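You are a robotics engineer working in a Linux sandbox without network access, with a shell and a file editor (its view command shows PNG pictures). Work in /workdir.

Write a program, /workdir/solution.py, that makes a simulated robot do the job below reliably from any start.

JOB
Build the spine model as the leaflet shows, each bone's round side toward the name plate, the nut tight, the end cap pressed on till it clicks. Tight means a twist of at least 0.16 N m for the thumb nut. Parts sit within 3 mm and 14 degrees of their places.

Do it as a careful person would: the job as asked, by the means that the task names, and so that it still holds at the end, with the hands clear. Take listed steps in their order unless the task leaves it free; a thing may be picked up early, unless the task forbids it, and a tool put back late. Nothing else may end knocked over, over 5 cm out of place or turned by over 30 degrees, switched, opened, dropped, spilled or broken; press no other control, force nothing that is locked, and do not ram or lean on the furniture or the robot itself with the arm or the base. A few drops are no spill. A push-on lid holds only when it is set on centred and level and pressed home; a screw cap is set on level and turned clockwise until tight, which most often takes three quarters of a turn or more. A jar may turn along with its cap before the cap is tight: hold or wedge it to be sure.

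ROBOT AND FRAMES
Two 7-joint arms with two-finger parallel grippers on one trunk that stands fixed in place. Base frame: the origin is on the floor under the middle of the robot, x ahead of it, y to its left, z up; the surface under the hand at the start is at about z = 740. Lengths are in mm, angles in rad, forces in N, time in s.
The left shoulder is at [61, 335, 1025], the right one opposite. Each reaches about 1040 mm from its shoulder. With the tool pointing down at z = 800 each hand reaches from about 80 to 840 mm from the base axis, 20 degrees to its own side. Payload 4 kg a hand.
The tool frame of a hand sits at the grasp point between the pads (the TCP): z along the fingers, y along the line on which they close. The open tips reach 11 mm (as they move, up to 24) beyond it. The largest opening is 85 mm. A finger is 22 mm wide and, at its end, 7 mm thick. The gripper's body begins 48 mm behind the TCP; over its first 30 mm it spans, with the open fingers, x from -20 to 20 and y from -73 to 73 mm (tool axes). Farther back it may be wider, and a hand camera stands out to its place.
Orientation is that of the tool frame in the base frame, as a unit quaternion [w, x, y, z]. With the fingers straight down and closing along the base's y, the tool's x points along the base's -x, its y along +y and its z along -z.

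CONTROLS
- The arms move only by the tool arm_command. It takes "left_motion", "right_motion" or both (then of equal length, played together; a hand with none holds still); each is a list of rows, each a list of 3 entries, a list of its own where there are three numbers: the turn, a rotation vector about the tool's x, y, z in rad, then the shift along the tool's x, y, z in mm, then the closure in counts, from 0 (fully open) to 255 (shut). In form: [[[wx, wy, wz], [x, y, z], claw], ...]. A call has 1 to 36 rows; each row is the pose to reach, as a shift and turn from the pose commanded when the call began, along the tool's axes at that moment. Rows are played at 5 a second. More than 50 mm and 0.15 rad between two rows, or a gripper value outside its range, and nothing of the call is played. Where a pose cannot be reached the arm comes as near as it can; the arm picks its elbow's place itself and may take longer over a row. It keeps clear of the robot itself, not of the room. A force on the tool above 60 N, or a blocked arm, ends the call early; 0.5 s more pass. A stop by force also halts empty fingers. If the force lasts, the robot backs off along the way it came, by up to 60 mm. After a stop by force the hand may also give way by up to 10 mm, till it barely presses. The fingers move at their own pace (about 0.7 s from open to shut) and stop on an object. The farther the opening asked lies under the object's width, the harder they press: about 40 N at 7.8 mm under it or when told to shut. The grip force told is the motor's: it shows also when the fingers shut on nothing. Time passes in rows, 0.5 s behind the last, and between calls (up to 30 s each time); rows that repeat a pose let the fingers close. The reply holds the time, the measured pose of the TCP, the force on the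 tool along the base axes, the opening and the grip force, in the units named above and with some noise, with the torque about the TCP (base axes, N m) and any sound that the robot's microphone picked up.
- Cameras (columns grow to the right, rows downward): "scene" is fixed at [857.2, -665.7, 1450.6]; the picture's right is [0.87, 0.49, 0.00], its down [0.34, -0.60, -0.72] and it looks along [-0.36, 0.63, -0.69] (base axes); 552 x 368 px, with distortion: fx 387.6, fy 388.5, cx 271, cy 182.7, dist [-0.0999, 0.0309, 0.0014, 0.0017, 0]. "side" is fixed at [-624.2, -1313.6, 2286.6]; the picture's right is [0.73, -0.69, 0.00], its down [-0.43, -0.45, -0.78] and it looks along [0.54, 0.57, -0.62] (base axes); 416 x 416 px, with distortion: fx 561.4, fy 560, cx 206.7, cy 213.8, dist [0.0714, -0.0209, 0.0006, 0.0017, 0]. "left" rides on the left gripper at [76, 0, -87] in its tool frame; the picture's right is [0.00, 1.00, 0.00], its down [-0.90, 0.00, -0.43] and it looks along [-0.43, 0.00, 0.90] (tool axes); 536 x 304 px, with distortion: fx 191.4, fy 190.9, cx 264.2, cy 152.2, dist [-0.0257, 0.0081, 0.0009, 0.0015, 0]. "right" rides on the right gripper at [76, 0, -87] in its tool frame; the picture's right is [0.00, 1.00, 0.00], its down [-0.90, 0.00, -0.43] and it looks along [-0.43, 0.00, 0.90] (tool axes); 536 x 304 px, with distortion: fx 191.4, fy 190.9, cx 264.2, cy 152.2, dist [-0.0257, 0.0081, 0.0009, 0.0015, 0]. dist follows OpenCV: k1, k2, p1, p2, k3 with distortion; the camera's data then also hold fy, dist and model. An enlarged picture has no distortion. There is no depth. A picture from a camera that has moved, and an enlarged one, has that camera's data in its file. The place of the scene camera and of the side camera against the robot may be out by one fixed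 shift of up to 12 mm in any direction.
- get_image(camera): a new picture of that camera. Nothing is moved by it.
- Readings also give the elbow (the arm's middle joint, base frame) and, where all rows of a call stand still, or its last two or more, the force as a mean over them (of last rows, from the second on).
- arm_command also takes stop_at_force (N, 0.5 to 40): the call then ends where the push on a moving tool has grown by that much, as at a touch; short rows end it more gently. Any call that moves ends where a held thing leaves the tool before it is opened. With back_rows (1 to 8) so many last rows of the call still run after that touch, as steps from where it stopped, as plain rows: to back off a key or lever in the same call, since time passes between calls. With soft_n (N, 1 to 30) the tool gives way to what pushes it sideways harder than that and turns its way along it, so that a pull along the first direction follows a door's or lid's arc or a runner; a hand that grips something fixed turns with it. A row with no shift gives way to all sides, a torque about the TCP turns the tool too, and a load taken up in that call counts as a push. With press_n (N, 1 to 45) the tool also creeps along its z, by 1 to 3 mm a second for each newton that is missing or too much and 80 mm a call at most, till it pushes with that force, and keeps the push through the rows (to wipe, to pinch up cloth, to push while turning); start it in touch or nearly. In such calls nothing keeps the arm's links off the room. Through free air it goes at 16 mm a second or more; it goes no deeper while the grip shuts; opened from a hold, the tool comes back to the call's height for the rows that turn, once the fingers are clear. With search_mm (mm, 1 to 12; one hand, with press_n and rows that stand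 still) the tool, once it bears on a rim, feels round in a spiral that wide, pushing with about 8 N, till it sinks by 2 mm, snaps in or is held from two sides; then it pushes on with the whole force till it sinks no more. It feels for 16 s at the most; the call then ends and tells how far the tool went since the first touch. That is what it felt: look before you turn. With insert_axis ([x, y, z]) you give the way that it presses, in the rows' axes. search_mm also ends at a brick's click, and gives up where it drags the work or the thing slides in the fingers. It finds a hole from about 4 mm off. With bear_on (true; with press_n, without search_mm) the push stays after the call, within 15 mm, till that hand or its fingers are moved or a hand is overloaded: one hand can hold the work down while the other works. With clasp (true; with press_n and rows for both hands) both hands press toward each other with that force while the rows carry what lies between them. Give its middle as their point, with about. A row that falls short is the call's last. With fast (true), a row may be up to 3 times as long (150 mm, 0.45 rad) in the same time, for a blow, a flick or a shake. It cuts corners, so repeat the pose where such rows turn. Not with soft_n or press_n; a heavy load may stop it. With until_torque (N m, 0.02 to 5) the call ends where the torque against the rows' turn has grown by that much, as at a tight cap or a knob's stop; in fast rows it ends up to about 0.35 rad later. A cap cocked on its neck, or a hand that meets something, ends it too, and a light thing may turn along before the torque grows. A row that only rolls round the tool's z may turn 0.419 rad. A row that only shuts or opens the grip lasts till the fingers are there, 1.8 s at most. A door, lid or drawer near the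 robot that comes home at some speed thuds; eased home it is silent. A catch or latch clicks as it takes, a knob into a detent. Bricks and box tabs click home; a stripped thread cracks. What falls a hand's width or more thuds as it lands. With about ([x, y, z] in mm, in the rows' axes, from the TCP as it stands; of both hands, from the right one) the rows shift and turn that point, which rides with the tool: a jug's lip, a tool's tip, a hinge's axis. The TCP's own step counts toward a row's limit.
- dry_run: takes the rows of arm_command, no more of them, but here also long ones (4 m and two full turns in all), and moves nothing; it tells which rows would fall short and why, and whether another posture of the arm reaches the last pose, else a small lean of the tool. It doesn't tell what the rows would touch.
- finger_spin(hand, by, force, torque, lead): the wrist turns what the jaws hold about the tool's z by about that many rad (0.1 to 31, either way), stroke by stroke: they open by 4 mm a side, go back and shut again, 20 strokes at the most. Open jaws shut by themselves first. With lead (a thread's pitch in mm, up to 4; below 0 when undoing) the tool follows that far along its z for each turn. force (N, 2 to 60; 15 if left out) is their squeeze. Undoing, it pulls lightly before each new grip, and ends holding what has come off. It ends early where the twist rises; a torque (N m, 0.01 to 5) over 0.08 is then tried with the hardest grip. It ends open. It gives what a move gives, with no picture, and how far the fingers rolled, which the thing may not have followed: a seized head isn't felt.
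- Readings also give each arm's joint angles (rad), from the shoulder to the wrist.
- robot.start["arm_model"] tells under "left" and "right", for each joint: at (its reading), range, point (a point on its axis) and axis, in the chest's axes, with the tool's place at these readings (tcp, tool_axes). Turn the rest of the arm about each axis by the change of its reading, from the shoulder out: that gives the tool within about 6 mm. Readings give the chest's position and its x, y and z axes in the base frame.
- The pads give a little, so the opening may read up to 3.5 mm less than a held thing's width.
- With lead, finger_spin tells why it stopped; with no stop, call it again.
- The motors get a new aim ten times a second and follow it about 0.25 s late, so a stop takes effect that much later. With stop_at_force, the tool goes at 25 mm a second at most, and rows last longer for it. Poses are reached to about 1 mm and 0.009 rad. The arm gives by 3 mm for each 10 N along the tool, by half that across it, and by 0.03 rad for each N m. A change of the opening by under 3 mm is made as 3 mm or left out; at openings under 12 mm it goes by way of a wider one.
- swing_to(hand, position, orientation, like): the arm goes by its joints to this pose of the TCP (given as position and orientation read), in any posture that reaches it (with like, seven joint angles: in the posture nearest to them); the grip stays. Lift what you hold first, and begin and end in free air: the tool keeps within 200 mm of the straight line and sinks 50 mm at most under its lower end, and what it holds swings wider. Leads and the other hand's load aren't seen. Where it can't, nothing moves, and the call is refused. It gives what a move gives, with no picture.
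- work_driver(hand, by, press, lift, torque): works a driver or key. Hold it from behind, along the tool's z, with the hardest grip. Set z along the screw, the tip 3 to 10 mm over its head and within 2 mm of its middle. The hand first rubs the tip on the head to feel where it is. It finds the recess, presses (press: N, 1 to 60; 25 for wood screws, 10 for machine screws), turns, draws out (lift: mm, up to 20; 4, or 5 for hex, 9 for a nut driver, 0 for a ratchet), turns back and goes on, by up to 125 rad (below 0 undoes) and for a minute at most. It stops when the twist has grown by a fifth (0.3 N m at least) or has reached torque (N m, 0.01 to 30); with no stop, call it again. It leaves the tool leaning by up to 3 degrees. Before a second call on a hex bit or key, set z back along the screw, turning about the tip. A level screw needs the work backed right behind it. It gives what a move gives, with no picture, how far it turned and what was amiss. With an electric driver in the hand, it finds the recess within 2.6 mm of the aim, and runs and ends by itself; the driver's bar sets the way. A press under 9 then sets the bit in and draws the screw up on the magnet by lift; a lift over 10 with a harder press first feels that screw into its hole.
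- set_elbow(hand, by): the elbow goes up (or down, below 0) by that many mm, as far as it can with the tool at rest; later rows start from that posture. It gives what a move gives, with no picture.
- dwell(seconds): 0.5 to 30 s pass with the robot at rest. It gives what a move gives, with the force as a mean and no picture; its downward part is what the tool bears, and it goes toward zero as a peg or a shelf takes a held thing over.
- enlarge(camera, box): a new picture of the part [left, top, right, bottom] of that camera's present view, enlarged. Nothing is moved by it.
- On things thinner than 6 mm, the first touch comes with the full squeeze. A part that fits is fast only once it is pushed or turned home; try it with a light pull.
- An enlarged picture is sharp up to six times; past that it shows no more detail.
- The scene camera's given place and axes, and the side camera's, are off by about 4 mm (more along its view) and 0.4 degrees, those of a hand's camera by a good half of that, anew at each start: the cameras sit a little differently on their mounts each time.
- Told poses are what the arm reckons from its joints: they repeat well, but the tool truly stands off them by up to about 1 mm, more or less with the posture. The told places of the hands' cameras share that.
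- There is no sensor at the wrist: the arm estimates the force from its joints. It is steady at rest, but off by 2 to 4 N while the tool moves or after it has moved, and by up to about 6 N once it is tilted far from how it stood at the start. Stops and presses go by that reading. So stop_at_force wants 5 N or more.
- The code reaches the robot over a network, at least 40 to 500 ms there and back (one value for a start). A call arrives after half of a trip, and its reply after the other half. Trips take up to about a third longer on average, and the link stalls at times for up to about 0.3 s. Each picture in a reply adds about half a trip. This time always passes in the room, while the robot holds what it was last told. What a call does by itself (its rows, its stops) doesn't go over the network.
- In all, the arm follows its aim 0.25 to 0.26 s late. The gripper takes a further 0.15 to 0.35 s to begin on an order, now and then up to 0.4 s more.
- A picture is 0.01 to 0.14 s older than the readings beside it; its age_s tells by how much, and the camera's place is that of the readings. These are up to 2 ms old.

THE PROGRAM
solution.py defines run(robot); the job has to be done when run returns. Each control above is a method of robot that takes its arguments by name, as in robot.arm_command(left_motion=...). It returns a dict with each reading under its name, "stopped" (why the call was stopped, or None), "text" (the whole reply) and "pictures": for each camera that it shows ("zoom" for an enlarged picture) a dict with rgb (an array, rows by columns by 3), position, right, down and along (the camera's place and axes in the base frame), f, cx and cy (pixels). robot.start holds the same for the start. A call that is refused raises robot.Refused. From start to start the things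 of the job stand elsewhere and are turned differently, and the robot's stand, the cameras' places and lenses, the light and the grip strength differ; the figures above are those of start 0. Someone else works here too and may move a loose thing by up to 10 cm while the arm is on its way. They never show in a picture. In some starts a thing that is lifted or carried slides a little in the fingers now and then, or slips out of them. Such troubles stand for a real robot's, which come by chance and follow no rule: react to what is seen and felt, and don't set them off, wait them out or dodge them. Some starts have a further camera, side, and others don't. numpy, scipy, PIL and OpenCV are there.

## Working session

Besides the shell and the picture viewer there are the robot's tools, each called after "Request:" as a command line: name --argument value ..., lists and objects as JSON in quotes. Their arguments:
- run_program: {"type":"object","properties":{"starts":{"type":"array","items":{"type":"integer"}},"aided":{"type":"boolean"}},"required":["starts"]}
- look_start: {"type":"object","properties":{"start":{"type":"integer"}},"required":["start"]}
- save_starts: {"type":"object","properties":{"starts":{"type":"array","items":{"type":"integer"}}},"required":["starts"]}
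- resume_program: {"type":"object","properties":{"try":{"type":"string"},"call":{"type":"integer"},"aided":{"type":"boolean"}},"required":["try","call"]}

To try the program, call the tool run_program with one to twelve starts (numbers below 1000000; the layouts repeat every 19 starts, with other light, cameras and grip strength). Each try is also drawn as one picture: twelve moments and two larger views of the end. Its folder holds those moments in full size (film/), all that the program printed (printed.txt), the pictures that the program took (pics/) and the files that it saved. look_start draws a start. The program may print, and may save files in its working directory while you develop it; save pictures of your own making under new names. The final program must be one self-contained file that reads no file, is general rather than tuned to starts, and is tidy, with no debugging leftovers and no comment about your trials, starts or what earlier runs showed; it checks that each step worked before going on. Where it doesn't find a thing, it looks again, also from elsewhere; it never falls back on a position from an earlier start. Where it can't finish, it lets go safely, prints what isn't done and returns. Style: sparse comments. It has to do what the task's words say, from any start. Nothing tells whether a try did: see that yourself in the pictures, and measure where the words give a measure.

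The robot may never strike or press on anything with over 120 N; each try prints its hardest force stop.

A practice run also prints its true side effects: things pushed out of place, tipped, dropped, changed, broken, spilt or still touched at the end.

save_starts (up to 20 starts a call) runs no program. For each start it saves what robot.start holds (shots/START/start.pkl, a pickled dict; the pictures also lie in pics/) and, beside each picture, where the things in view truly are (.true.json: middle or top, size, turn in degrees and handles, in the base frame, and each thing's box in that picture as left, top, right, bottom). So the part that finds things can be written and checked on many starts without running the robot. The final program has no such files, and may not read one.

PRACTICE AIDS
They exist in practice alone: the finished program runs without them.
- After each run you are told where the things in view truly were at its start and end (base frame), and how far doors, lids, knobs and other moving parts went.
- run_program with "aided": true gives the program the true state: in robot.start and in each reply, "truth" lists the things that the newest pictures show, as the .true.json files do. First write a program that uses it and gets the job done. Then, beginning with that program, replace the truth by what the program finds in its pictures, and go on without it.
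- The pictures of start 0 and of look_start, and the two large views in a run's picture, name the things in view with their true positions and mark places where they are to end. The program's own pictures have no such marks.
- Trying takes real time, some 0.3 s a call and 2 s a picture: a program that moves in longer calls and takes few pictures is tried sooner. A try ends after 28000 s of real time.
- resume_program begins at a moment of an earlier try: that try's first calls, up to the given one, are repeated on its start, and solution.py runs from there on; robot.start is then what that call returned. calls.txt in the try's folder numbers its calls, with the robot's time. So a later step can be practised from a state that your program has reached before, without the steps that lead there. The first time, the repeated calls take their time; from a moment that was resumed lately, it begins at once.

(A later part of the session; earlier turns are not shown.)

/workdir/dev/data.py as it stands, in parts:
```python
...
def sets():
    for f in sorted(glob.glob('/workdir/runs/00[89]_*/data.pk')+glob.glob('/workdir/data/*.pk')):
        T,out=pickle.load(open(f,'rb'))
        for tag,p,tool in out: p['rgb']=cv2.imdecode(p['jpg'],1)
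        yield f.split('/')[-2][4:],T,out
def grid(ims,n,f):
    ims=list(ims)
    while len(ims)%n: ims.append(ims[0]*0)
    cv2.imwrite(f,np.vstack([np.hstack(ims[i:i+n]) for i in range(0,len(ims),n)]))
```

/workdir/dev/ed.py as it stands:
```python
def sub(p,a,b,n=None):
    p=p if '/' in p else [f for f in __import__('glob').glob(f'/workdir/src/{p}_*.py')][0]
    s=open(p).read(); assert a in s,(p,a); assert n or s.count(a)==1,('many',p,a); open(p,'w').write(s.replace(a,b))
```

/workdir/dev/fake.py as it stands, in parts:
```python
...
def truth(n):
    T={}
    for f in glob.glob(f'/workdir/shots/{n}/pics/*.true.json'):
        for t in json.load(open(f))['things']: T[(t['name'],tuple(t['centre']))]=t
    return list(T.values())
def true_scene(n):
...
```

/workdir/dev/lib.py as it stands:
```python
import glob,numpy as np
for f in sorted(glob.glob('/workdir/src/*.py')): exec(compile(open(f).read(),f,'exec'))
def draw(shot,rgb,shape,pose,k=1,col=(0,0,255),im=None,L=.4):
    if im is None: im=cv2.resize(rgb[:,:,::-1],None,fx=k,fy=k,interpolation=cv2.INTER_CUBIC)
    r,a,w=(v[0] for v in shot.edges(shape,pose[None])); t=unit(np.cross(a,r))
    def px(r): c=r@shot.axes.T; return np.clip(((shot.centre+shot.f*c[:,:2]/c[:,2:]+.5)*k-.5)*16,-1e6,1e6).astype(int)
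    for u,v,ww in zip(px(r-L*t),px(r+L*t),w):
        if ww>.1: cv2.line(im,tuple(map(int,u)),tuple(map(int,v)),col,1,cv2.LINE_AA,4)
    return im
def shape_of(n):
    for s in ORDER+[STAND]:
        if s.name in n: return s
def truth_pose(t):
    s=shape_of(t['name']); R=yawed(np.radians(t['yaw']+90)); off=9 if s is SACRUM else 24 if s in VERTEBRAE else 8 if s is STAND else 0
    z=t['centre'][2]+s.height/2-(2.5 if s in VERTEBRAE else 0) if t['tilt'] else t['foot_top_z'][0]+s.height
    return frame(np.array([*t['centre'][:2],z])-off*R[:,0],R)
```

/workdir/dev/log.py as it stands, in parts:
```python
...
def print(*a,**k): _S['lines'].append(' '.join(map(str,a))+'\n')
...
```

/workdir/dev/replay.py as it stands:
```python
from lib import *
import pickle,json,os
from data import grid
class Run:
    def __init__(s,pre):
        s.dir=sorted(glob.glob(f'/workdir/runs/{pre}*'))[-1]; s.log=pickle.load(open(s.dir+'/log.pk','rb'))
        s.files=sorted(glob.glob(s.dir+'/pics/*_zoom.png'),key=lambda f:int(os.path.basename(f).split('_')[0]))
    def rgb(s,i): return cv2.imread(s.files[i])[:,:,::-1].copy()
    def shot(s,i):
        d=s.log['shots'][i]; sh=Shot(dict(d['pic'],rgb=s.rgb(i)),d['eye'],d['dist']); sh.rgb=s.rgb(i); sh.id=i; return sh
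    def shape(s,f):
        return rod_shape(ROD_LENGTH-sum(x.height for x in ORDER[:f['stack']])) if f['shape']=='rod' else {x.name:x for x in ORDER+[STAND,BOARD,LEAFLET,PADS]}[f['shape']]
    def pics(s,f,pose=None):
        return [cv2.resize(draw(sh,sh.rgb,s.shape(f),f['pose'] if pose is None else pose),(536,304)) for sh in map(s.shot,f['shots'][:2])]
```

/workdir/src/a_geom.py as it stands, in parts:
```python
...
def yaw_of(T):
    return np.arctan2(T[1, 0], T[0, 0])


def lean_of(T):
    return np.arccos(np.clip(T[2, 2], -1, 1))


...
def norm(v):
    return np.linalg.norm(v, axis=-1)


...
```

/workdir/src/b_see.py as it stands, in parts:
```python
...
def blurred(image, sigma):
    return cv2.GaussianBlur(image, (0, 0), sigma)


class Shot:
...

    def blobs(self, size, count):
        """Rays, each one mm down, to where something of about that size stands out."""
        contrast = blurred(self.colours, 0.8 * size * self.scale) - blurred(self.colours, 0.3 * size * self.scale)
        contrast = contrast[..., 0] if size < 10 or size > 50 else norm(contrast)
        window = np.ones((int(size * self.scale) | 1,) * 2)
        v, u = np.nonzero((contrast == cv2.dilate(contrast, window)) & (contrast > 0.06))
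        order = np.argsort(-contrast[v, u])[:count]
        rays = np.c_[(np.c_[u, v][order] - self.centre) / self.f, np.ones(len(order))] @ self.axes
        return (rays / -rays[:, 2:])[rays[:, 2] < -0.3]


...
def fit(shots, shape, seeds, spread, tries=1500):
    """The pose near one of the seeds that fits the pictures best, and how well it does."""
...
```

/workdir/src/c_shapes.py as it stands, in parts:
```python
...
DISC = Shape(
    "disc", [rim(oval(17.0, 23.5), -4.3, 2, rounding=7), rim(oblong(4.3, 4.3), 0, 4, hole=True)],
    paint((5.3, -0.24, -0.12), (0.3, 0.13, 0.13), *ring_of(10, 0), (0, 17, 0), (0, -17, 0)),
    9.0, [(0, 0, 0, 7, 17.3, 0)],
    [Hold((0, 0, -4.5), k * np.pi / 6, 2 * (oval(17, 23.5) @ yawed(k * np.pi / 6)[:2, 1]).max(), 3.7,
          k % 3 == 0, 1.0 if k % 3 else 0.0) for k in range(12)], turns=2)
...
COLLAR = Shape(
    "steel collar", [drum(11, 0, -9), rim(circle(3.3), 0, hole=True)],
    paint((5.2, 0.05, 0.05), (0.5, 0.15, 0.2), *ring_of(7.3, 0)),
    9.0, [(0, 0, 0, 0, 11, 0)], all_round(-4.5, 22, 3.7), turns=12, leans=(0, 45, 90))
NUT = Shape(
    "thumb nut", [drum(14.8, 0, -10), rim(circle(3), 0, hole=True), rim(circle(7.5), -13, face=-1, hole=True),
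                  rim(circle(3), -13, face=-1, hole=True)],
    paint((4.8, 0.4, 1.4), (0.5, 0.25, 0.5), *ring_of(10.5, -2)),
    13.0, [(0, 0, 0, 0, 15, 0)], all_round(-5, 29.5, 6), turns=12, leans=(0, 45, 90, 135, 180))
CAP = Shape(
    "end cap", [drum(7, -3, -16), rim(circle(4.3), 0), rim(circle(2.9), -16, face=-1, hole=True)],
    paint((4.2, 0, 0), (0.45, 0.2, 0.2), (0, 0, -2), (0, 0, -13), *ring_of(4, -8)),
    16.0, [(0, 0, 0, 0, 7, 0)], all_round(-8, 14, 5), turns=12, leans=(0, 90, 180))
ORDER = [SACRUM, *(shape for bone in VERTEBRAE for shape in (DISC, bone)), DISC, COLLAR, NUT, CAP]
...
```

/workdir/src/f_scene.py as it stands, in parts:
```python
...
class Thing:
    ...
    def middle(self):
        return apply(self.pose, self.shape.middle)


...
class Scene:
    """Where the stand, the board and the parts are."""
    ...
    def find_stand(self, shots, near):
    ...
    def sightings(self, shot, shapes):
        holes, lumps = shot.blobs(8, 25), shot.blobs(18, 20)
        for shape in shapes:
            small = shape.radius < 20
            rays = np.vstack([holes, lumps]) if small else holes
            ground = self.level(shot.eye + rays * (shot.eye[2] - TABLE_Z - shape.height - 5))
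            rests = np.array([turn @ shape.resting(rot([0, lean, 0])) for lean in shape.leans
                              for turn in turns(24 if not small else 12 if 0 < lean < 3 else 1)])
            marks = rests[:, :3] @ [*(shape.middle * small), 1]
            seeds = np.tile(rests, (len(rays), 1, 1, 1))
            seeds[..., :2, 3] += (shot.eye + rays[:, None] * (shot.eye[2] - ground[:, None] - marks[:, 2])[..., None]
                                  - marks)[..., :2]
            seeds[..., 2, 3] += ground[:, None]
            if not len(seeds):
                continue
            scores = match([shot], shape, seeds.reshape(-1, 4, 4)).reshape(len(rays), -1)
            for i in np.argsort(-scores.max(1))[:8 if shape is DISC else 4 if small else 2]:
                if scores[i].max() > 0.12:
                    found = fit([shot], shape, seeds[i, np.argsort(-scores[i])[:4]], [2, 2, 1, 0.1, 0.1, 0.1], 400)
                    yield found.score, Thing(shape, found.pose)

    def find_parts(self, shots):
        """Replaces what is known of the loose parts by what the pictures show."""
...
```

Request:
resume_program --try "023_start28" --call 64

```text
start 28: the program ran to its end; ended at 182 s after 35 calls; force stops 0; side effects: spine disc5 is still touched; picture: runs/025_start28/film.png
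truly, at the start (base frame, mm): sacrum middle [677.0, -187.0, 780.0], turned -82.0 degrees; spinal disc middle [395.0, -98.0, 744.0], turned 97.0 degrees; red-tipped vertebra middle [735.0, 151.0, 764.0], turned -4.0 degrees; spinal disc middle [393.0, -256.0, 744.0], turned 143.0 degrees; yellow-tipped vertebra middle [673.0, -328.0, 764.0], turned -163.0 degrees; spinal disc middle [430.0, -367.0, 744.0], turned -4.0 degrees; green-tipped vertebra middle [426.0, 56.0, 755.0], turned 0.0 degrees; spinal disc middle [531.0, -164.0, 753.0], turned 153.0 degrees; blue-tipped vertebra middle [540.0, 218.0, 764.0], turned 20.0 degrees; spinal disc middle [571.0, -277.0, 753.0], turned 49.0 degrees; purple-tipped vertebra middle [678.0, 261.0, 764.0], turned -80.0 degrees; spinal disc middle [559.0, -459.0, 744.0], turned 134.0 degrees; steel collar middle [704.0, -23.0, 753.0], turned -41.0 degrees; thumb nut middle [743.0, -141.0, 755.0], turned -126.0 degrees; end cap middle [772.0, 14.0, 747.0], turned 92.0 degrees; spine stand middle [560.0, -33.0, 892.0], turned -90.0 degrees
truly, at the end (base frame, mm): sacrum middle [677.0, -187.0, 780.0], turned -82.0 degrees; spinal disc middle [395.0, -98.0, 744.0], turned 97.0 degrees; red-tipped vertebra middle [735.0, 151.0, 764.0], turned -4.0 degrees; spinal disc middle [393.0, -256.0, 744.0], turned 143.0 degrees; yellow-tipped vertebra middle [673.0, -328.0, 764.0], turned -163.0 degrees; spinal disc middle [430.0, -367.0, 744.0], turned -4.0 degrees; green-tipped vertebra middle [426.0, 56.0, 755.0], turned 0.0 degrees; spinal disc middle [531.0, -164.0, 753.0], turned 153.0 degrees; blue-tipped vertebra middle [540.0, 218.0, 764.0], turned 20.0 degrees; spinal disc middle [626.0, 366.0, 1077.0], turned 156.0 degrees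; purple-tipped vertebra middle [678.0, 261.0, 764.0], turned -80.0 degrees; spinal disc middle [559.0, -459.0, 744.0], turned 134.0 degrees; steel collar middle [704.0, -23.0, 753.0], turned -41.0 degrees; thumb nut middle [743.0, -141.0, 755.0], turned -126.0 degrees; end cap middle [772.0, 14.0, 747.0], turned 92.0 degrees; spine leaflet middle [907.0, 218.0, 873.0], turned -93.0 degrees
[ 0.56  0.75 -0.4   1.08 -1.36 -0.47  1.17] [ 762.4  191.6 1200.7] [ 0.88  0.41 -0.22] 45.9
0 ['-', '-', '-', '-']
1 ['ok0.02/ok0.02', 'ok0.02/ok0.02', '-', '-']
2 ['-', '-', '-', '-']
3 ['-', 'ok0.02/ok0.02', '-', '-']
4 ['ok0.03/ok0.02', 'ok0.03/ok0.02', 'ok0.07/ok0.02', 'ok0.05/ok0.03']
5 ['ok0.02/ok0.01', 'ok0.02/ok0.02', 'ok0.03/ok0.02', '-']
6 ['ok0.01/ok0.02', 'ok0.02/ok0.01', 'ok0.02/ok0.02', 'ok0.02/ok0.03']
0.15 ok0.02 [ 0.56  0.77 -0.39  1.07 -1.29 -0.35  1.2 ] [ 751.4  225.1 1191.9] [ 0.83  0.51 -0.21]
0.3 ok0.03 [ 0.57  0.8  -0.39  1.06 -1.22 -0.25  1.23] [ 735.   257.8 1180. ] [ 0.77  0.6  -0.22]
0.45 ok0.07 [ 0.57  0.82 -0.38  1.06 -1.11 -0.13  1.22] [ 716.9  285.8 1165.7] [ 0.69  0.68 -0.23]
0.6 ok0.09 [ 0.55  0.85 -0.45  1.05 -0.98 -0.06  1.25] [ 693.4  310.6 1147.7] [ 0.61  0.75 -0.25]
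0.75 ok0.08 [ 0.54  0.88 -0.47  1.04 -0.92  0.04  1.3 ] [ 668.4  332.3 1127.7] [ 0.52  0.81 -0.28]
0.9 ok0.07 [ 0.54  0.9  -0.48  1.04 -0.86  0.13  1.35] [ 642.2  348.4 1104.8] [ 0.43  0.85 -0.32]
1 ok0.01 [ 0.55  0.91 -0.46  1.03 -0.89  0.22  1.44] [ 622.3  356.1 1089. ] [ 0.35  0.87 -0.35]
```

```bash
cd /workdir && grep -E "thumb|nut|Trouble" runs/020_start8/log.txt | grep -v SURVEY | head -12 | cut -c1-150; grep -B8 -A3 "no hand" runs/020_start18/log.txt | cut -c1-130; cat dev/data.py; cat > /tmp/v.py <<'E'
from replay import *
r=Run('020_start8'); fs=[f for f in r.log['fits'] if f['shape']=='thumb nut']
ims=r.pics(fs[0]); near=[i for i in range(24)]
sc=[]
for i in range(2,22):
    s=r.shot(i); c=s.axes@(np.array([767,-82,757])-s.eye); uv=s.centre+s.f*c[:2]/c[2]
    if 30<uv[0]<s.rgb.shape[1]-30 and 20<uv[1]<s.rgb.shape[0]-20 and s.scale>.8:
        ims.append(cv2.resize(cv2.getRectSubPix(s.rgb[:,:,::-1].copy(),(134,76),tuple(map(float,uv))),(536,304),interpolation=cv2.INTER_CUBIC))
cv2.imwrite('pics/v.png',grid(ims[:4],2))
E
dev/py /tmp/v.py
```

```text
[712|453]   measure thumb  0.46/0.74 d (3.3 -3 -0.8) (8 0 0) # 113
[712|453]   measure thumb  0.50/0.70 d (3.7 -0.8 -0.1) (6 0 0) # 113
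[712|453] PICK thumb nut right pitch 57 w 29.5 at (739.1 -349.7 773.5) lean 87 
[721|458]   pick thumb  0.45/0.61 d (2.3 -1.2 0) (0 0 0) # 115
Trouble: the fingers did not close properly on the thumb nut.
[733|467]   measure thumb  0.40/0.68 d (-2.9 0.6 -0.1) (3 0 1) # 116
[733|467]   measure thumb  0.51/0.66 d (-3.6 2 1.4) (0 0 1) # 116
[733|467] PICK thumb nut right pitch 63 w 29.5 at (735.4 -347.7 774.9) lean 93 
[752|475]   pick thumb  0.31/0.52 d (-4.3 2.3 -0.1) (0 0 0) # 118
Trouble: the thumb nut is not between the fingers.
[759|482]   measure thumb  0.48/0.76 d (0.6 3.6 0.2) (-8 0 0) # 119
[759|482]   measure thumb  0.45/0.74 d (0.4 0.6 -0.6) (-8 0 0) # 119
[434|258]   find_rod rod 0.52/0.72 d (-0.4 0.3 -0.3) (0 0 0) # 67
[434|259]   in_hand green- 0.56/0.74 d (0.9 0.1 -0.3) (0 0 0) # 69
[434|259]   in_hand green- 0.57/0.76 d (0.9 0.3 -0.9) (-2 1 0) # 69
[447|264]   touch (0.2 0.2 3.8) (1.2 0.7 3.4)
[447|264]   lowered True (0.2 0.2 -0.2) F (1.2 0.7 3.4) w 46.8 rod (602.3 -82.8)
[451|268]   mount green- 0.45/0.70 d (0.2 -0.1 -0.1) (0 0 0) # 70
[460|275]   measure disc 0.93/0.75 d (1.2 0.1 -3) (1 1 2) # 71
[460|275]   measure disc 0.90/0.60 d (0.1 -0.2 0) (0 0 1) # 71
Trouble: no hand can take the disc from where it lies.
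[469|281]   measure disc 0.93/0.87 d (1.3 -0.4 -0.5) (0 -1 -2) # 73
[469|281]   measure disc 0.92/0.82 d (0 -0.1 0) (0 0 0) # 73
[469|281] PICK disc right pitch 30 w 47.0 at (451.2 -314.1 744.5) lean 0 
import pickle,glob,cv2,numpy as np
def sets():
    for f in sorted(glob.glob('/workdir/runs/00[89]_*/data.pk')+glob.glob('/workdir/data/*.pk')):
        T,out=pickle.load(open(f,'rb'))
        for tag,p,tool in out: p['rgb']=cv2.imdecode(p['jpg'],1)
        yield f.split('/')[-2][4:],T,out
def grid(ims,n,f):
    ims=list(ims)
    while len(ims)%n: ims.append(ims[0]*0)
    cv2.imwrite(f,np.vstack([np.hstack(ims[i:i+n]) for i in range(0,len(ims),n)]))Traceback (most recent call last):
  File "/tmp/v.py", line 9, in <module>
    cv2.imwrite('pics/v.png',grid(ims[:4],2))
                             ~~~~^^^^^^^^^^^
TypeError: grid() missing 1 required positional argument: 'f'
```

```bash
cd /workdir && sed -i "s#cv2.imwrite('pics/v.png',grid(ims\[:4\],2))#grid(ims[:4],2,'pics/v.png')#" /tmp/v.py && dev/py /tmp/v.py
```

```text
(no output)
```

View /workdir/pics/v.png

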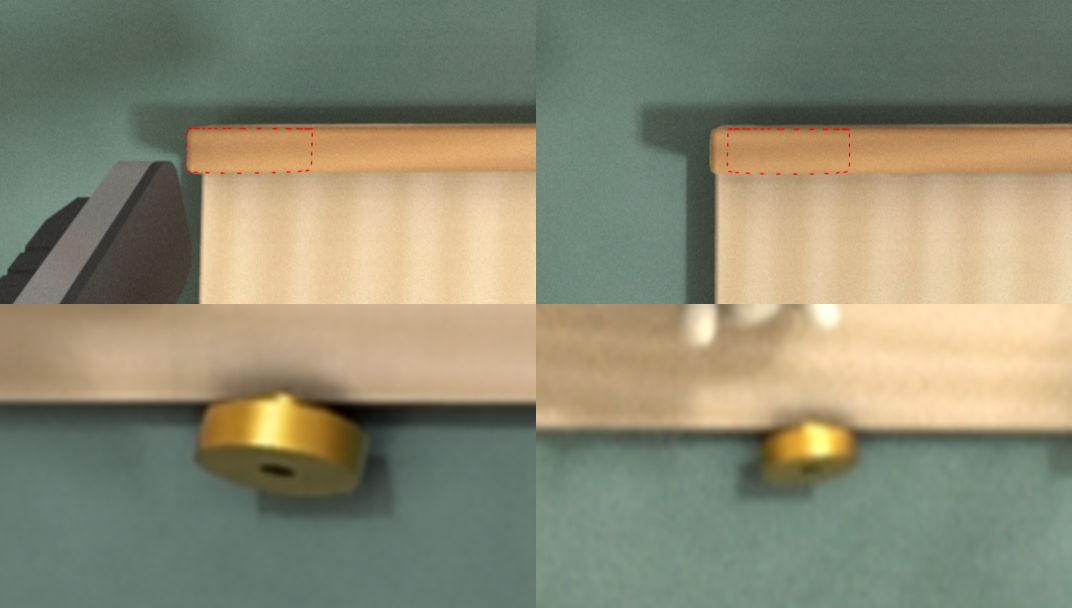

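```bash
cd /workdir && cat > dev/t6.py <<'E'
# first survey of each run against the truth of its layout
from replay import *
from fake import truth,true_scene
import sys,time
for pre in sys.argv[1:]:
    r=Run(pre); n=int(r.dir.split('start')[-1])%19; t0=time.time()
    sh=[r.shot(i) for i in range(22)]; sh=[s for s in sh if s.scale<3]
    wide=sh[::5]; near=[s for s in sh if s not in wide]
    sc=Scene(); sc.find_stand(wide,near); T=true_scene(n)
    seen=[]; f=sc.sightings
    def rec(shot,shapes):
        for s in f(shot,shapes): seen.append(s); yield s
    sc.sightings=rec; sc.find_parts(near)
    out=[]
    for s in dict.fromkeys(ORDER):
        ts=[t for t in T.loose if t.shape is s]
        good=[max([v for v,x in seen if x.shape is s and norm(x.middle-t.middle)<10],default=0) for t in ts]
        bad=max([(v,*x.middle.round()) for v,x in seen if x.shape is s and all(norm(x.middle-t.middle)>=10 for t in ts)],default=(0,0,0))
        got=sum(any(x.shape is s and norm(x.middle-t.middle)<10 for x in sc.loose) for t in ts)
        out.append(f"{s.name[:3]} {min(good):.2f}/{bad[0]:.2f}"+('' if got==len(ts) else f' MISS{bad[1:3]}'))
    print(n,'stand',(sc.stand-T.stand)[:2,3].round(1),np.degrees(yaw_of(sc.stand)).round(1),' '.join(out),f'{time.time()-t0:.0f}s')
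E
export OMP_NUM_THREADS=1 OPENBLAS_NUM_THREADS=1; dev/py dev/t6.py 020_start0 020_start8 020_start9 020_start18; cat > /tmp/v.py <<'E'
from replay import *
r=Run('020_start18'); fs=[f for f in r.log['fits'] if f['shots'][0]==71]
for f in fs: print(f['pose'].round(2)[:3],f['score'],f['snug'])
grid(r.pics(fs[0])+r.pics(fs[1]),2,'pics/v.png')
E
dev/py /tmp/v.py; for n in 0 1 2 3 4 5 8 9 18; do dev/py -c "
from fake import *
print($n,[t['yaw'] for t in truth($n) if 'stand' in t['name']],end=' ')"; done
```

```text
0 stand [ 2.7 -1.2] -0.4 sac 0.58/0.25 dis 0.91/0.80 red 0.74/0.28 yel 0.65/0.33 gre 0.73/0.34 blu 0.73/0.33 pur 0.59/0.33 ste 0.85/0.68 thu 0.87/0.57 end 0.62/0.68 32s
8 stand [0.5 2.4] 0.2 sac 0.55/0.31 dis 0.89/0.82 red 0.70/0.28 yel 0.66/0.37 gre 0.76/0.34 blu 0.74/0.34 pur 0.68/0.32 ste 0.83/0.69 thu 0.00/0.56 MISS(np.float64(736.0), np.float64(-347.0)) end 0.31/0.66 MISS(np.float64(573.0), np.float64(266.0)) 32s
9 stand [ 1.5 -3.1] -1.2 sac 0.63/0.28 dis 0.90/0.79 red 0.73/0.29 yel 0.72/0.29 gre 0.57/0.33 blu 0.71/0.33 pur 0.68/0.32 ste 0.81/0.72 thu 0.86/0.57 end 0.00/0.67 MISS(np.float64(524.0), np.float64(24.0)) 32s
18 stand [0.8 1.6] 1.1 sac 0.60/0.28 dis 0.89/0.82 red 0.63/0.27 yel 0.62/0.36 gre 0.78/0.32 blu 0.71/0.34 pur 0.71/0.34 ste 0.82/0.72 thu 0.86/0.58 end 0.60/0.70 28s
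[[-8.6000e-01  5.1000e-01  1.0000e-02  5.5237e+02]
 [-5.1000e-01 -8.6000e-01 -3.0000e-02 -4.8862e+02]
 [-0.0000e+00 -3.0000e-02  1.0000e+00  7.4591e+02]] 0.9258945868757558 0.7518797218149387
[[-8.5000e-01  5.3000e-01 -0.0000e+00  5.5238e+02]
 [-5.3000e-01 -8.5000e-01  0.0000e+00 -4.8873e+02]
 [ 0.0000e+00  0.0000e+00  1.0000e+00  7.4900e+02]] 0.901725314904801 0.6040605106658444
0 [-90.0] 1 [-90.0] 2 [-90.0] 3 [-90.0] 4 [-90.0] 5 [-90.0] 8 [-90.0] 9 [-90.0] 18 [-90.0] 
```

View /workdir/pics/v.png

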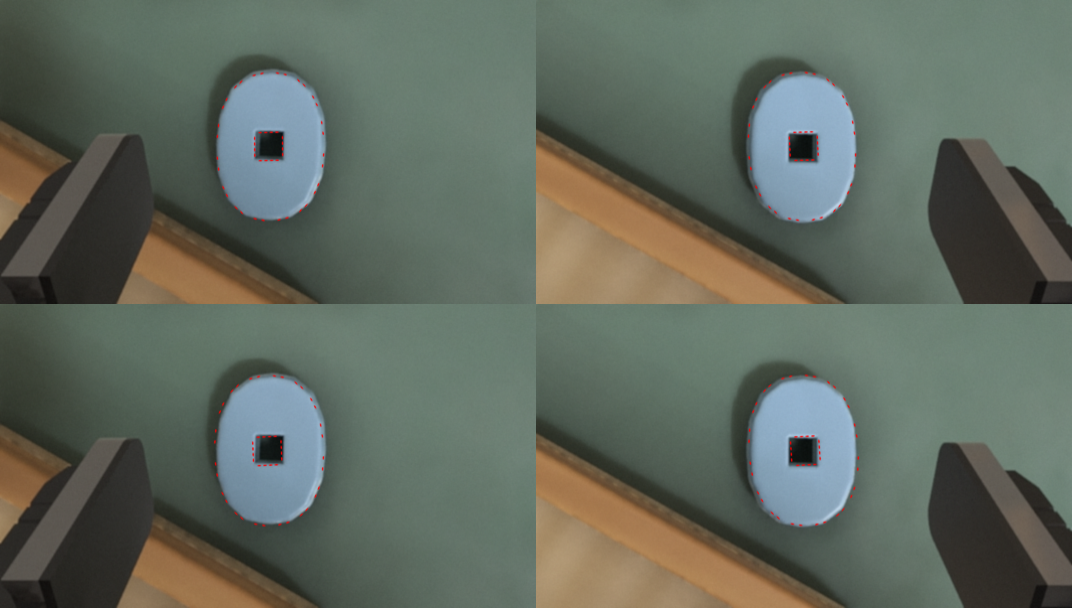

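```bash
cd /workdir && dev/py -c "
from data import *
for n,T,out in sets(): print(n,len(out),[(t,round(p['f'])) for t,p,_ in out][:14]); break
"; for s in 0 8 9 18; do grep "measure" runs/020_start$s/log.txt | awk 'NR%2==1{gsub(/[()]/,"");printf "%s ",$8}'; echo; grep calib runs/020_start$s/log.txt; done; cat > /tmp/v.py <<'E'
from replay import *
from fake import true_scene
ims=[]
for n in (0,8,9,18):
    r=Run(f'020_start{n}'); T=true_scene(n); row=[]
    for shape,k in ((CAP,4),(COLLAR,2),(NUT,2)):
        m=[t for t in T.loose if t.shape is shape][0].middle; got=[]
        for i in range(22):
            s=r.shot(i); c=s.axes@(m-s.eye); uv=s.centre+s.f*c[:2]/c[2]
            if 5<uv[0]<s.rgb.shape[1]-5 and 5<uv[1]<s.rgb.shape[0]-5 and 3>s.scale>.8:
                got.append(cv2.resize(cv2.getRectSubPix(s.rgb[:,:,::-1].copy(),(70,70),tuple(map(float,uv))),(150,150),interpolation=cv2.INTER_CUBIC))
        row+=(got+[np.zeros((150,150,3),np.uint8)]*4)[:k]
    ims+=row
grid(ims,8,'pics/v.png')
E
dev/py /tmp/v.py
```

```text
start0 32 [(('fingers', 'left'), 415), (('fingers', 'right'), 415), (('survey', 'left'), 300), (('survey', 'left'), 300), (('survey', 'left'), 300), (('survey', 'right'), 300), (('survey', 'right'), 300), (('survey', 'right'), 300), ((6, 'left'), 401), ((6, 'left'), 403), ((7, 'left'), 664), ((7, 'left'), 665), ((10, 'left'), 401), ((10, 'left'), 402)]
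-0.7 -0.8 -0.6 -1.2 -1.1 -1.8 -1.7 -1 
[5|5]   calibrate finger 0.81/0.92 d (-0.9 -0.3 -0.5) (0 0 0) # 0
[20|23]   calibrate finger 0.83/0.91 d (-1 -0.4 1.7) (0 0 0) # 11
-0.3 -0.7 0 -0.9 -0.3 -0.5 0.2 -0.6 -0.1 0.2 0.2 -0.1 0 -0.8 -0.1 0.2 0.3 -1 -0.9 -0.1 -0.1 0.1 1.2 -1.2 -0.1 0.9 1.3 0.5 1 0.6 -1.9 -0.9 -2 -2.1 -3.5 -0.3 2.6 1 -0.6 -0.4 1.2 -4.4 3.1 1.8 2.1 0.6 -0.2 -0.9 -1.2 
[6|5]   calibrate finger 0.81/0.90 d (-1.3 -1.7 1.3) (0 0 0) # 0
[22|23]   calibrate finger 0.85/0.91 d (-2.1 -0.8 5.2) (0 0 0) # 11
-0.4 right -0.7 0.4 held 0.3 0.1 0.3 right 0.5 -0.7 0.9 0.8 -0.8 0.7 0.3 -0.7 -0.1 -0.3 -0.3 -0.7 -1.4 -1 -0.7 
[5|5]   calibrate finger 0.83/0.86 d (-1.3 -1.6 1.5) (0 0 0) # 0
[19|23]   calibrate finger 0.86/0.94 d (-3.8 0.1 0.9) (0 0 0) # 11
-0.4 0.8 -0.4 -0.1 0.4 0.4 4.8 -3 -0.5 1.3 -0.6 -0.2 3.4 -5.1 0.3 0 -0.7 1.2 
[6|5]   calibrate finger 0.80/0.94 d (-0.3 -1 1.2) (0 0 0) # 0
[22|23]   calibrate finger 0.87/0.91 d (-1 0.8 -0.5) (0 0 0) # 11
```

View /workdir/pics/v.png

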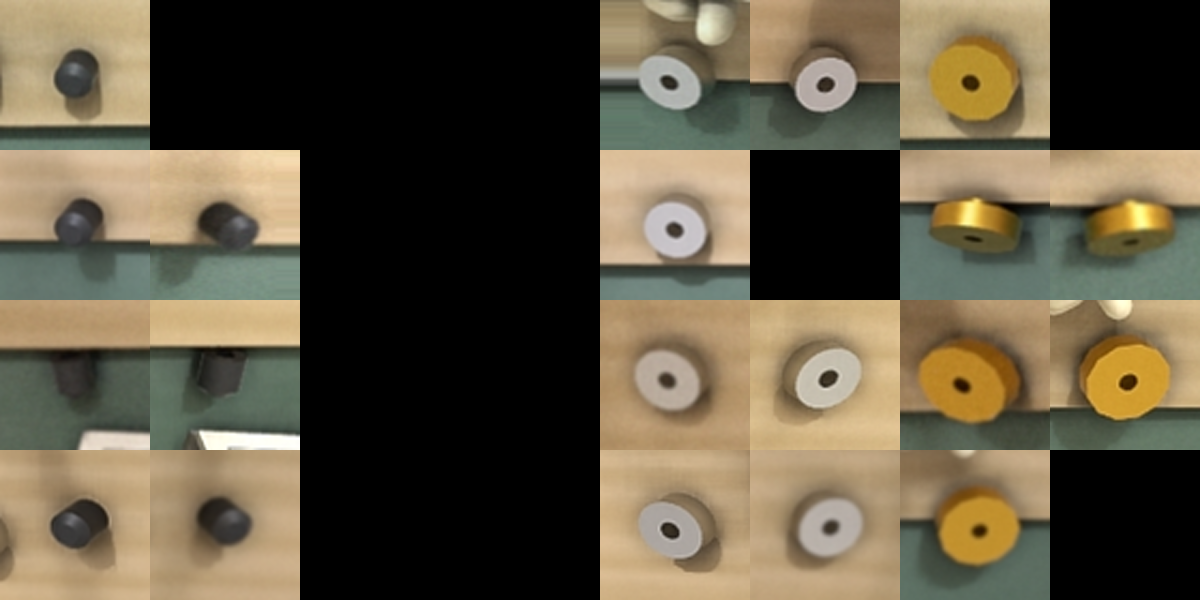

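```bash
cd /workdir && cp -r src bak/v2 && cat > /tmp/e.py <<'E'
from ed import sub
sub('b','''    def blobs(self, size, count):
        """Rays, each one mm down, to where something of about that size stands out."""
        contrast = blurred(self.colours, 0.8 * size * self.scale) - blurred(self.colours, 0.3 * size * self.scale)
        contrast = contrast[..., 0] if size < 10 or size > 50 else norm(contrast)
''','''    def blobs(self, size, count, shape=None):
        """Rays, each one mm down, to patches of about that size that are dark, or coloured like the shape."""
        image = -self.colours[..., 0]
        if shape:
            image = np.exp(-0.5 * norm((self.colours - shape.colours[0]) / shape.tolerances[0]) ** 2)
        contrast = blurred(image, 0.3 * size * self.scale) - blurred(image, 0.8 * size * self.scale)
''')
sub('f','''        holes, lumps = shot.blobs(8, 25), shot.blobs(18, 20)
''','''        holes = shot.blobs(8, 25)
''')
sub('f','rays = np.vstack([holes, lumps]) if small else holes','rays = shot.blobs(1.6 * shape.radius, 5, shape) if small else holes')
sub('f','''[:8 if shape is DISC else 4 if small else 2]:
                if scores[i].max() > 0.12:
                    found = fit([shot], shape, seeds[i, np.argsort(-scores[i])[:4]], [2, 2, 1, 0.1, 0.1, 0.1], 400)''','''[:2 if shape.radius > 30 else 8]:
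                if small or scores[i].max() > 0.12:
                    found = fit([shot], shape, seeds[i, np.argsort(-scores[i])[:8]], [2, 2, 1, 0.1, 0.1, 0.1], 400)''')
sub('dev/t6.py','''        bad=max([(v,*x.middle.round()) for v,x in seen if x.shape is s and all(norm(x.middle-t.middle)>=10 for t in ts)],default=(0,0,0))''','''        bad=max([(v,*map(int,x.middle),int(np.degrees(lean_of(x.pose)))) for v,x in seen if x.shape is s and all(norm(x.middle-t.middle)>=10 for t in ts) and all(norm(x.middle-t.middle)>t.shape.radius for t in T.loose if t.shape.radius>s.radius)],default=(0,0,0))''')
sub('dev/t6.py',"""('' if got==len(ts) else f' MISS{bad[1:3]}'))""","""('' if got==len(ts) else ' MISS')+(str(bad[1:]) if bad[0]>min(good)-.1 else ''))""")
E
export OMP_NUM_THREADS=1 OPENBLAS_NUM_THREADS=1; dev/py /tmp/e.py && (dev/py dev/t6.py 020_start0 020_start8 & dev/py dev/t6.py 020_start9 020_start18; wait); grep -E "(measure|pick|in_hand|mount|listc) +(steel|thumb|end)" runs/020_start18/log.txt | cut -c1-80
```

```text
9 stand [ 1.5 -3.1] -1.1 sac 0.64/0.27 dis 0.91/0.45 red 0.73/0.29 yel 0.71/0.25 gre 0.57/0.33 blu 0.71/0.34 pur 0.68/0.18 ste 0.84/0.74(525, -78, 774, 92) thu 0.88/0.61 end 0.53/0.60 MISS(505, -109, 766, 68) 33s
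18 stand [0.8 1.5] 1.1 sac 0.59/0.28 dis 0.89/0.42 red 0.63/0.26 yel 0.62/0.33 gre 0.78/0.32 blu 0.70/0.33 pur 0.70/0.18 ste 0.75/0.71(573, -135, 773, 84) thu 0.86/0.56 end 0.60/0.57(551, -3, 772, 113) 29s
0 stand [ 2.7 -1.2] -0.4 sac 0.59/0.25 dis 0.91/0.45 red 0.73/0.28 yel 0.65/0.27 gre 0.73/0.33 blu 0.75/0.33 pur 0.59/0.16 ste 0.87/0.77(525, -26, 774, 91) thu 0.86/0.57 end 0.62/0.55(611, -41, 770, 90) 34s
8 stand [0.5 2.4] 0.3 sac 0.56/0.28 dis 0.89/0.27 red 0.71/0.28 yel 0.66/0.28 gre 0.76/0.34 blu 0.74/0.33 pur 0.67/0.17 ste 0.84/0.71 thu 0.51/0.56 MISS(735, -346, 775, 94) end 0.49/0.54 MISS(414, 180, 748, 97) 29s
[728|445]   measure steel  0.85/0.76 d (2 -4.1 -5.1) (-4 4 0) # 108
[728|445]   measure steel  0.84/0.77 d (-0.2 0.4 0) (0 0 0) # 108
[739|451]   pick steel  0.84/0.87 d (0.2 0 0) (0 0 0) # 110
[750|461]   in_hand steel  0.66/0.70 d (0 0 0) (0 0 0) # 113
[750|461]   in_hand steel  0.67/0.73 d (0 0.1 0.3) (-1 -1 0) # 113
[763|470]   mount steel  0.78/0.81 d (-0.2 -0.1 0.1) (0 0 0) # 114
[772|477]   measure thumb  0.85/0.69 d (1 0 0.3) (-3 3 0) # 115
[772|477]   measure thumb  0.54/0.54 d (0.4 -0.7 2.6) (-3 2 0) # 115
[772|477]   measure thumb  0.85/0.69 d (0.1 0.2 0) (0 0 0) # 115
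[781|482]   pick thumb  0.84/0.60 d (-0.1 -0.1 -0.1) (0 0 0) # 117
[792|491]   in_hand thumb  0.79/0.52 d (0.5 0.6 0) (0 0 0) # 120
[792|491]   in_hand thumb  0.78/0.54 d (0.4 0.6 -0.4) (0 1 0) # 120
[803|500]   mount thumb  0.82/0.57 d (-0.1 -0.5 0) (0 0 0) # 121
[813|509]   measure thumb  0.79/0.58 d (-0.5 -0.5 7.1) (0 0 0) # 122
[1022|523]   measure thumb  0.51/0.58 d (-0.4 0.8 -0.7) (0 0 0) # 124
[1038|532]   measure end ca 0.74/0.67 d (1 2 -3) (2 1 0) # 126
[1038|532]   measure end ca 0.75/0.67 d (1.2 1.2 -0.6) (2 1 0) # 126
[1038|532]   measure end ca 0.75/0.64 d (0.1 0 0) (0 0 0) # 126
[1048|537]   pick end ca 0.70/0.71 d (0.5 0 0) (0 0 0) # 128
[1057|546]   in_hand end ca 0.66/0.68 d (0 -0.1 -0.1) (0 0 0) # 131
[1057|546]   in_hand end ca 0.66/0.69 d (0.1 -0.2 -0.7) (4 1 0) # 131
[1067|554]   mount end ca 0.84/0.69 d (-0.1 -0.1 0) (0 0 0) # 132
```

```bash
cd /workdir && cat > dev/t7.py <<'E'
# candidates for the small parts, with pictures
from replay import *
from fake import true_scene
import sys
ims=[]
for pre in sys.argv[1:]:
    r=Run(pre); n=int(r.dir.split('start')[-1])%19; sc=true_scene(n)
    sh=[r.shot(i) for i in range(22)]; sh=[s for s in sh if s.scale<3]; near=[s for s in sh if s not in sh[::5]]
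    for shape in (CAP,COLLAR,NUT):
        m=[t for t in sc.loose if t.shape is shape][0].middle
        c=sorted([(v,x,s) for s in near for v,x in sc.sightings(s,[shape]) if all(norm(x.middle-t.middle)>t.shape.radius for t in sc.loose if t.shape.radius>shape.radius)],key=lambda c:-c[0])
        good=[k for k in c if norm(k[1].middle-m)<10][:1]; bad=[k for k in c if norm(k[1].middle-m)>=10][:2]
        for v,x,s in (good or bad[:1])+bad:
            im=draw(s,s.rgb,shape,x.pose,2); q=s.axes@(x.middle-s.eye); uv=(s.centre+s.f*q[:2]/q[2])*2
            im=cv2.getRectSubPix(im,(130,130),tuple(map(float,uv))); cv2.putText(im,f'{v:.2f}',(2,14),0,.5,(255,255,0),1); ims.append(im)
        ims+=[np.zeros((130,130,3),np.uint8)]*(-len(ims)%3)
grid(ims,9,'pics/v.png')
E
export OMP_NUM_THREADS=1 OPENBLAS_NUM_THREADS=1; dev/py dev/t7.py 020_start0 020_start8 020_start9 020_start18
```

```text
(no output)
```

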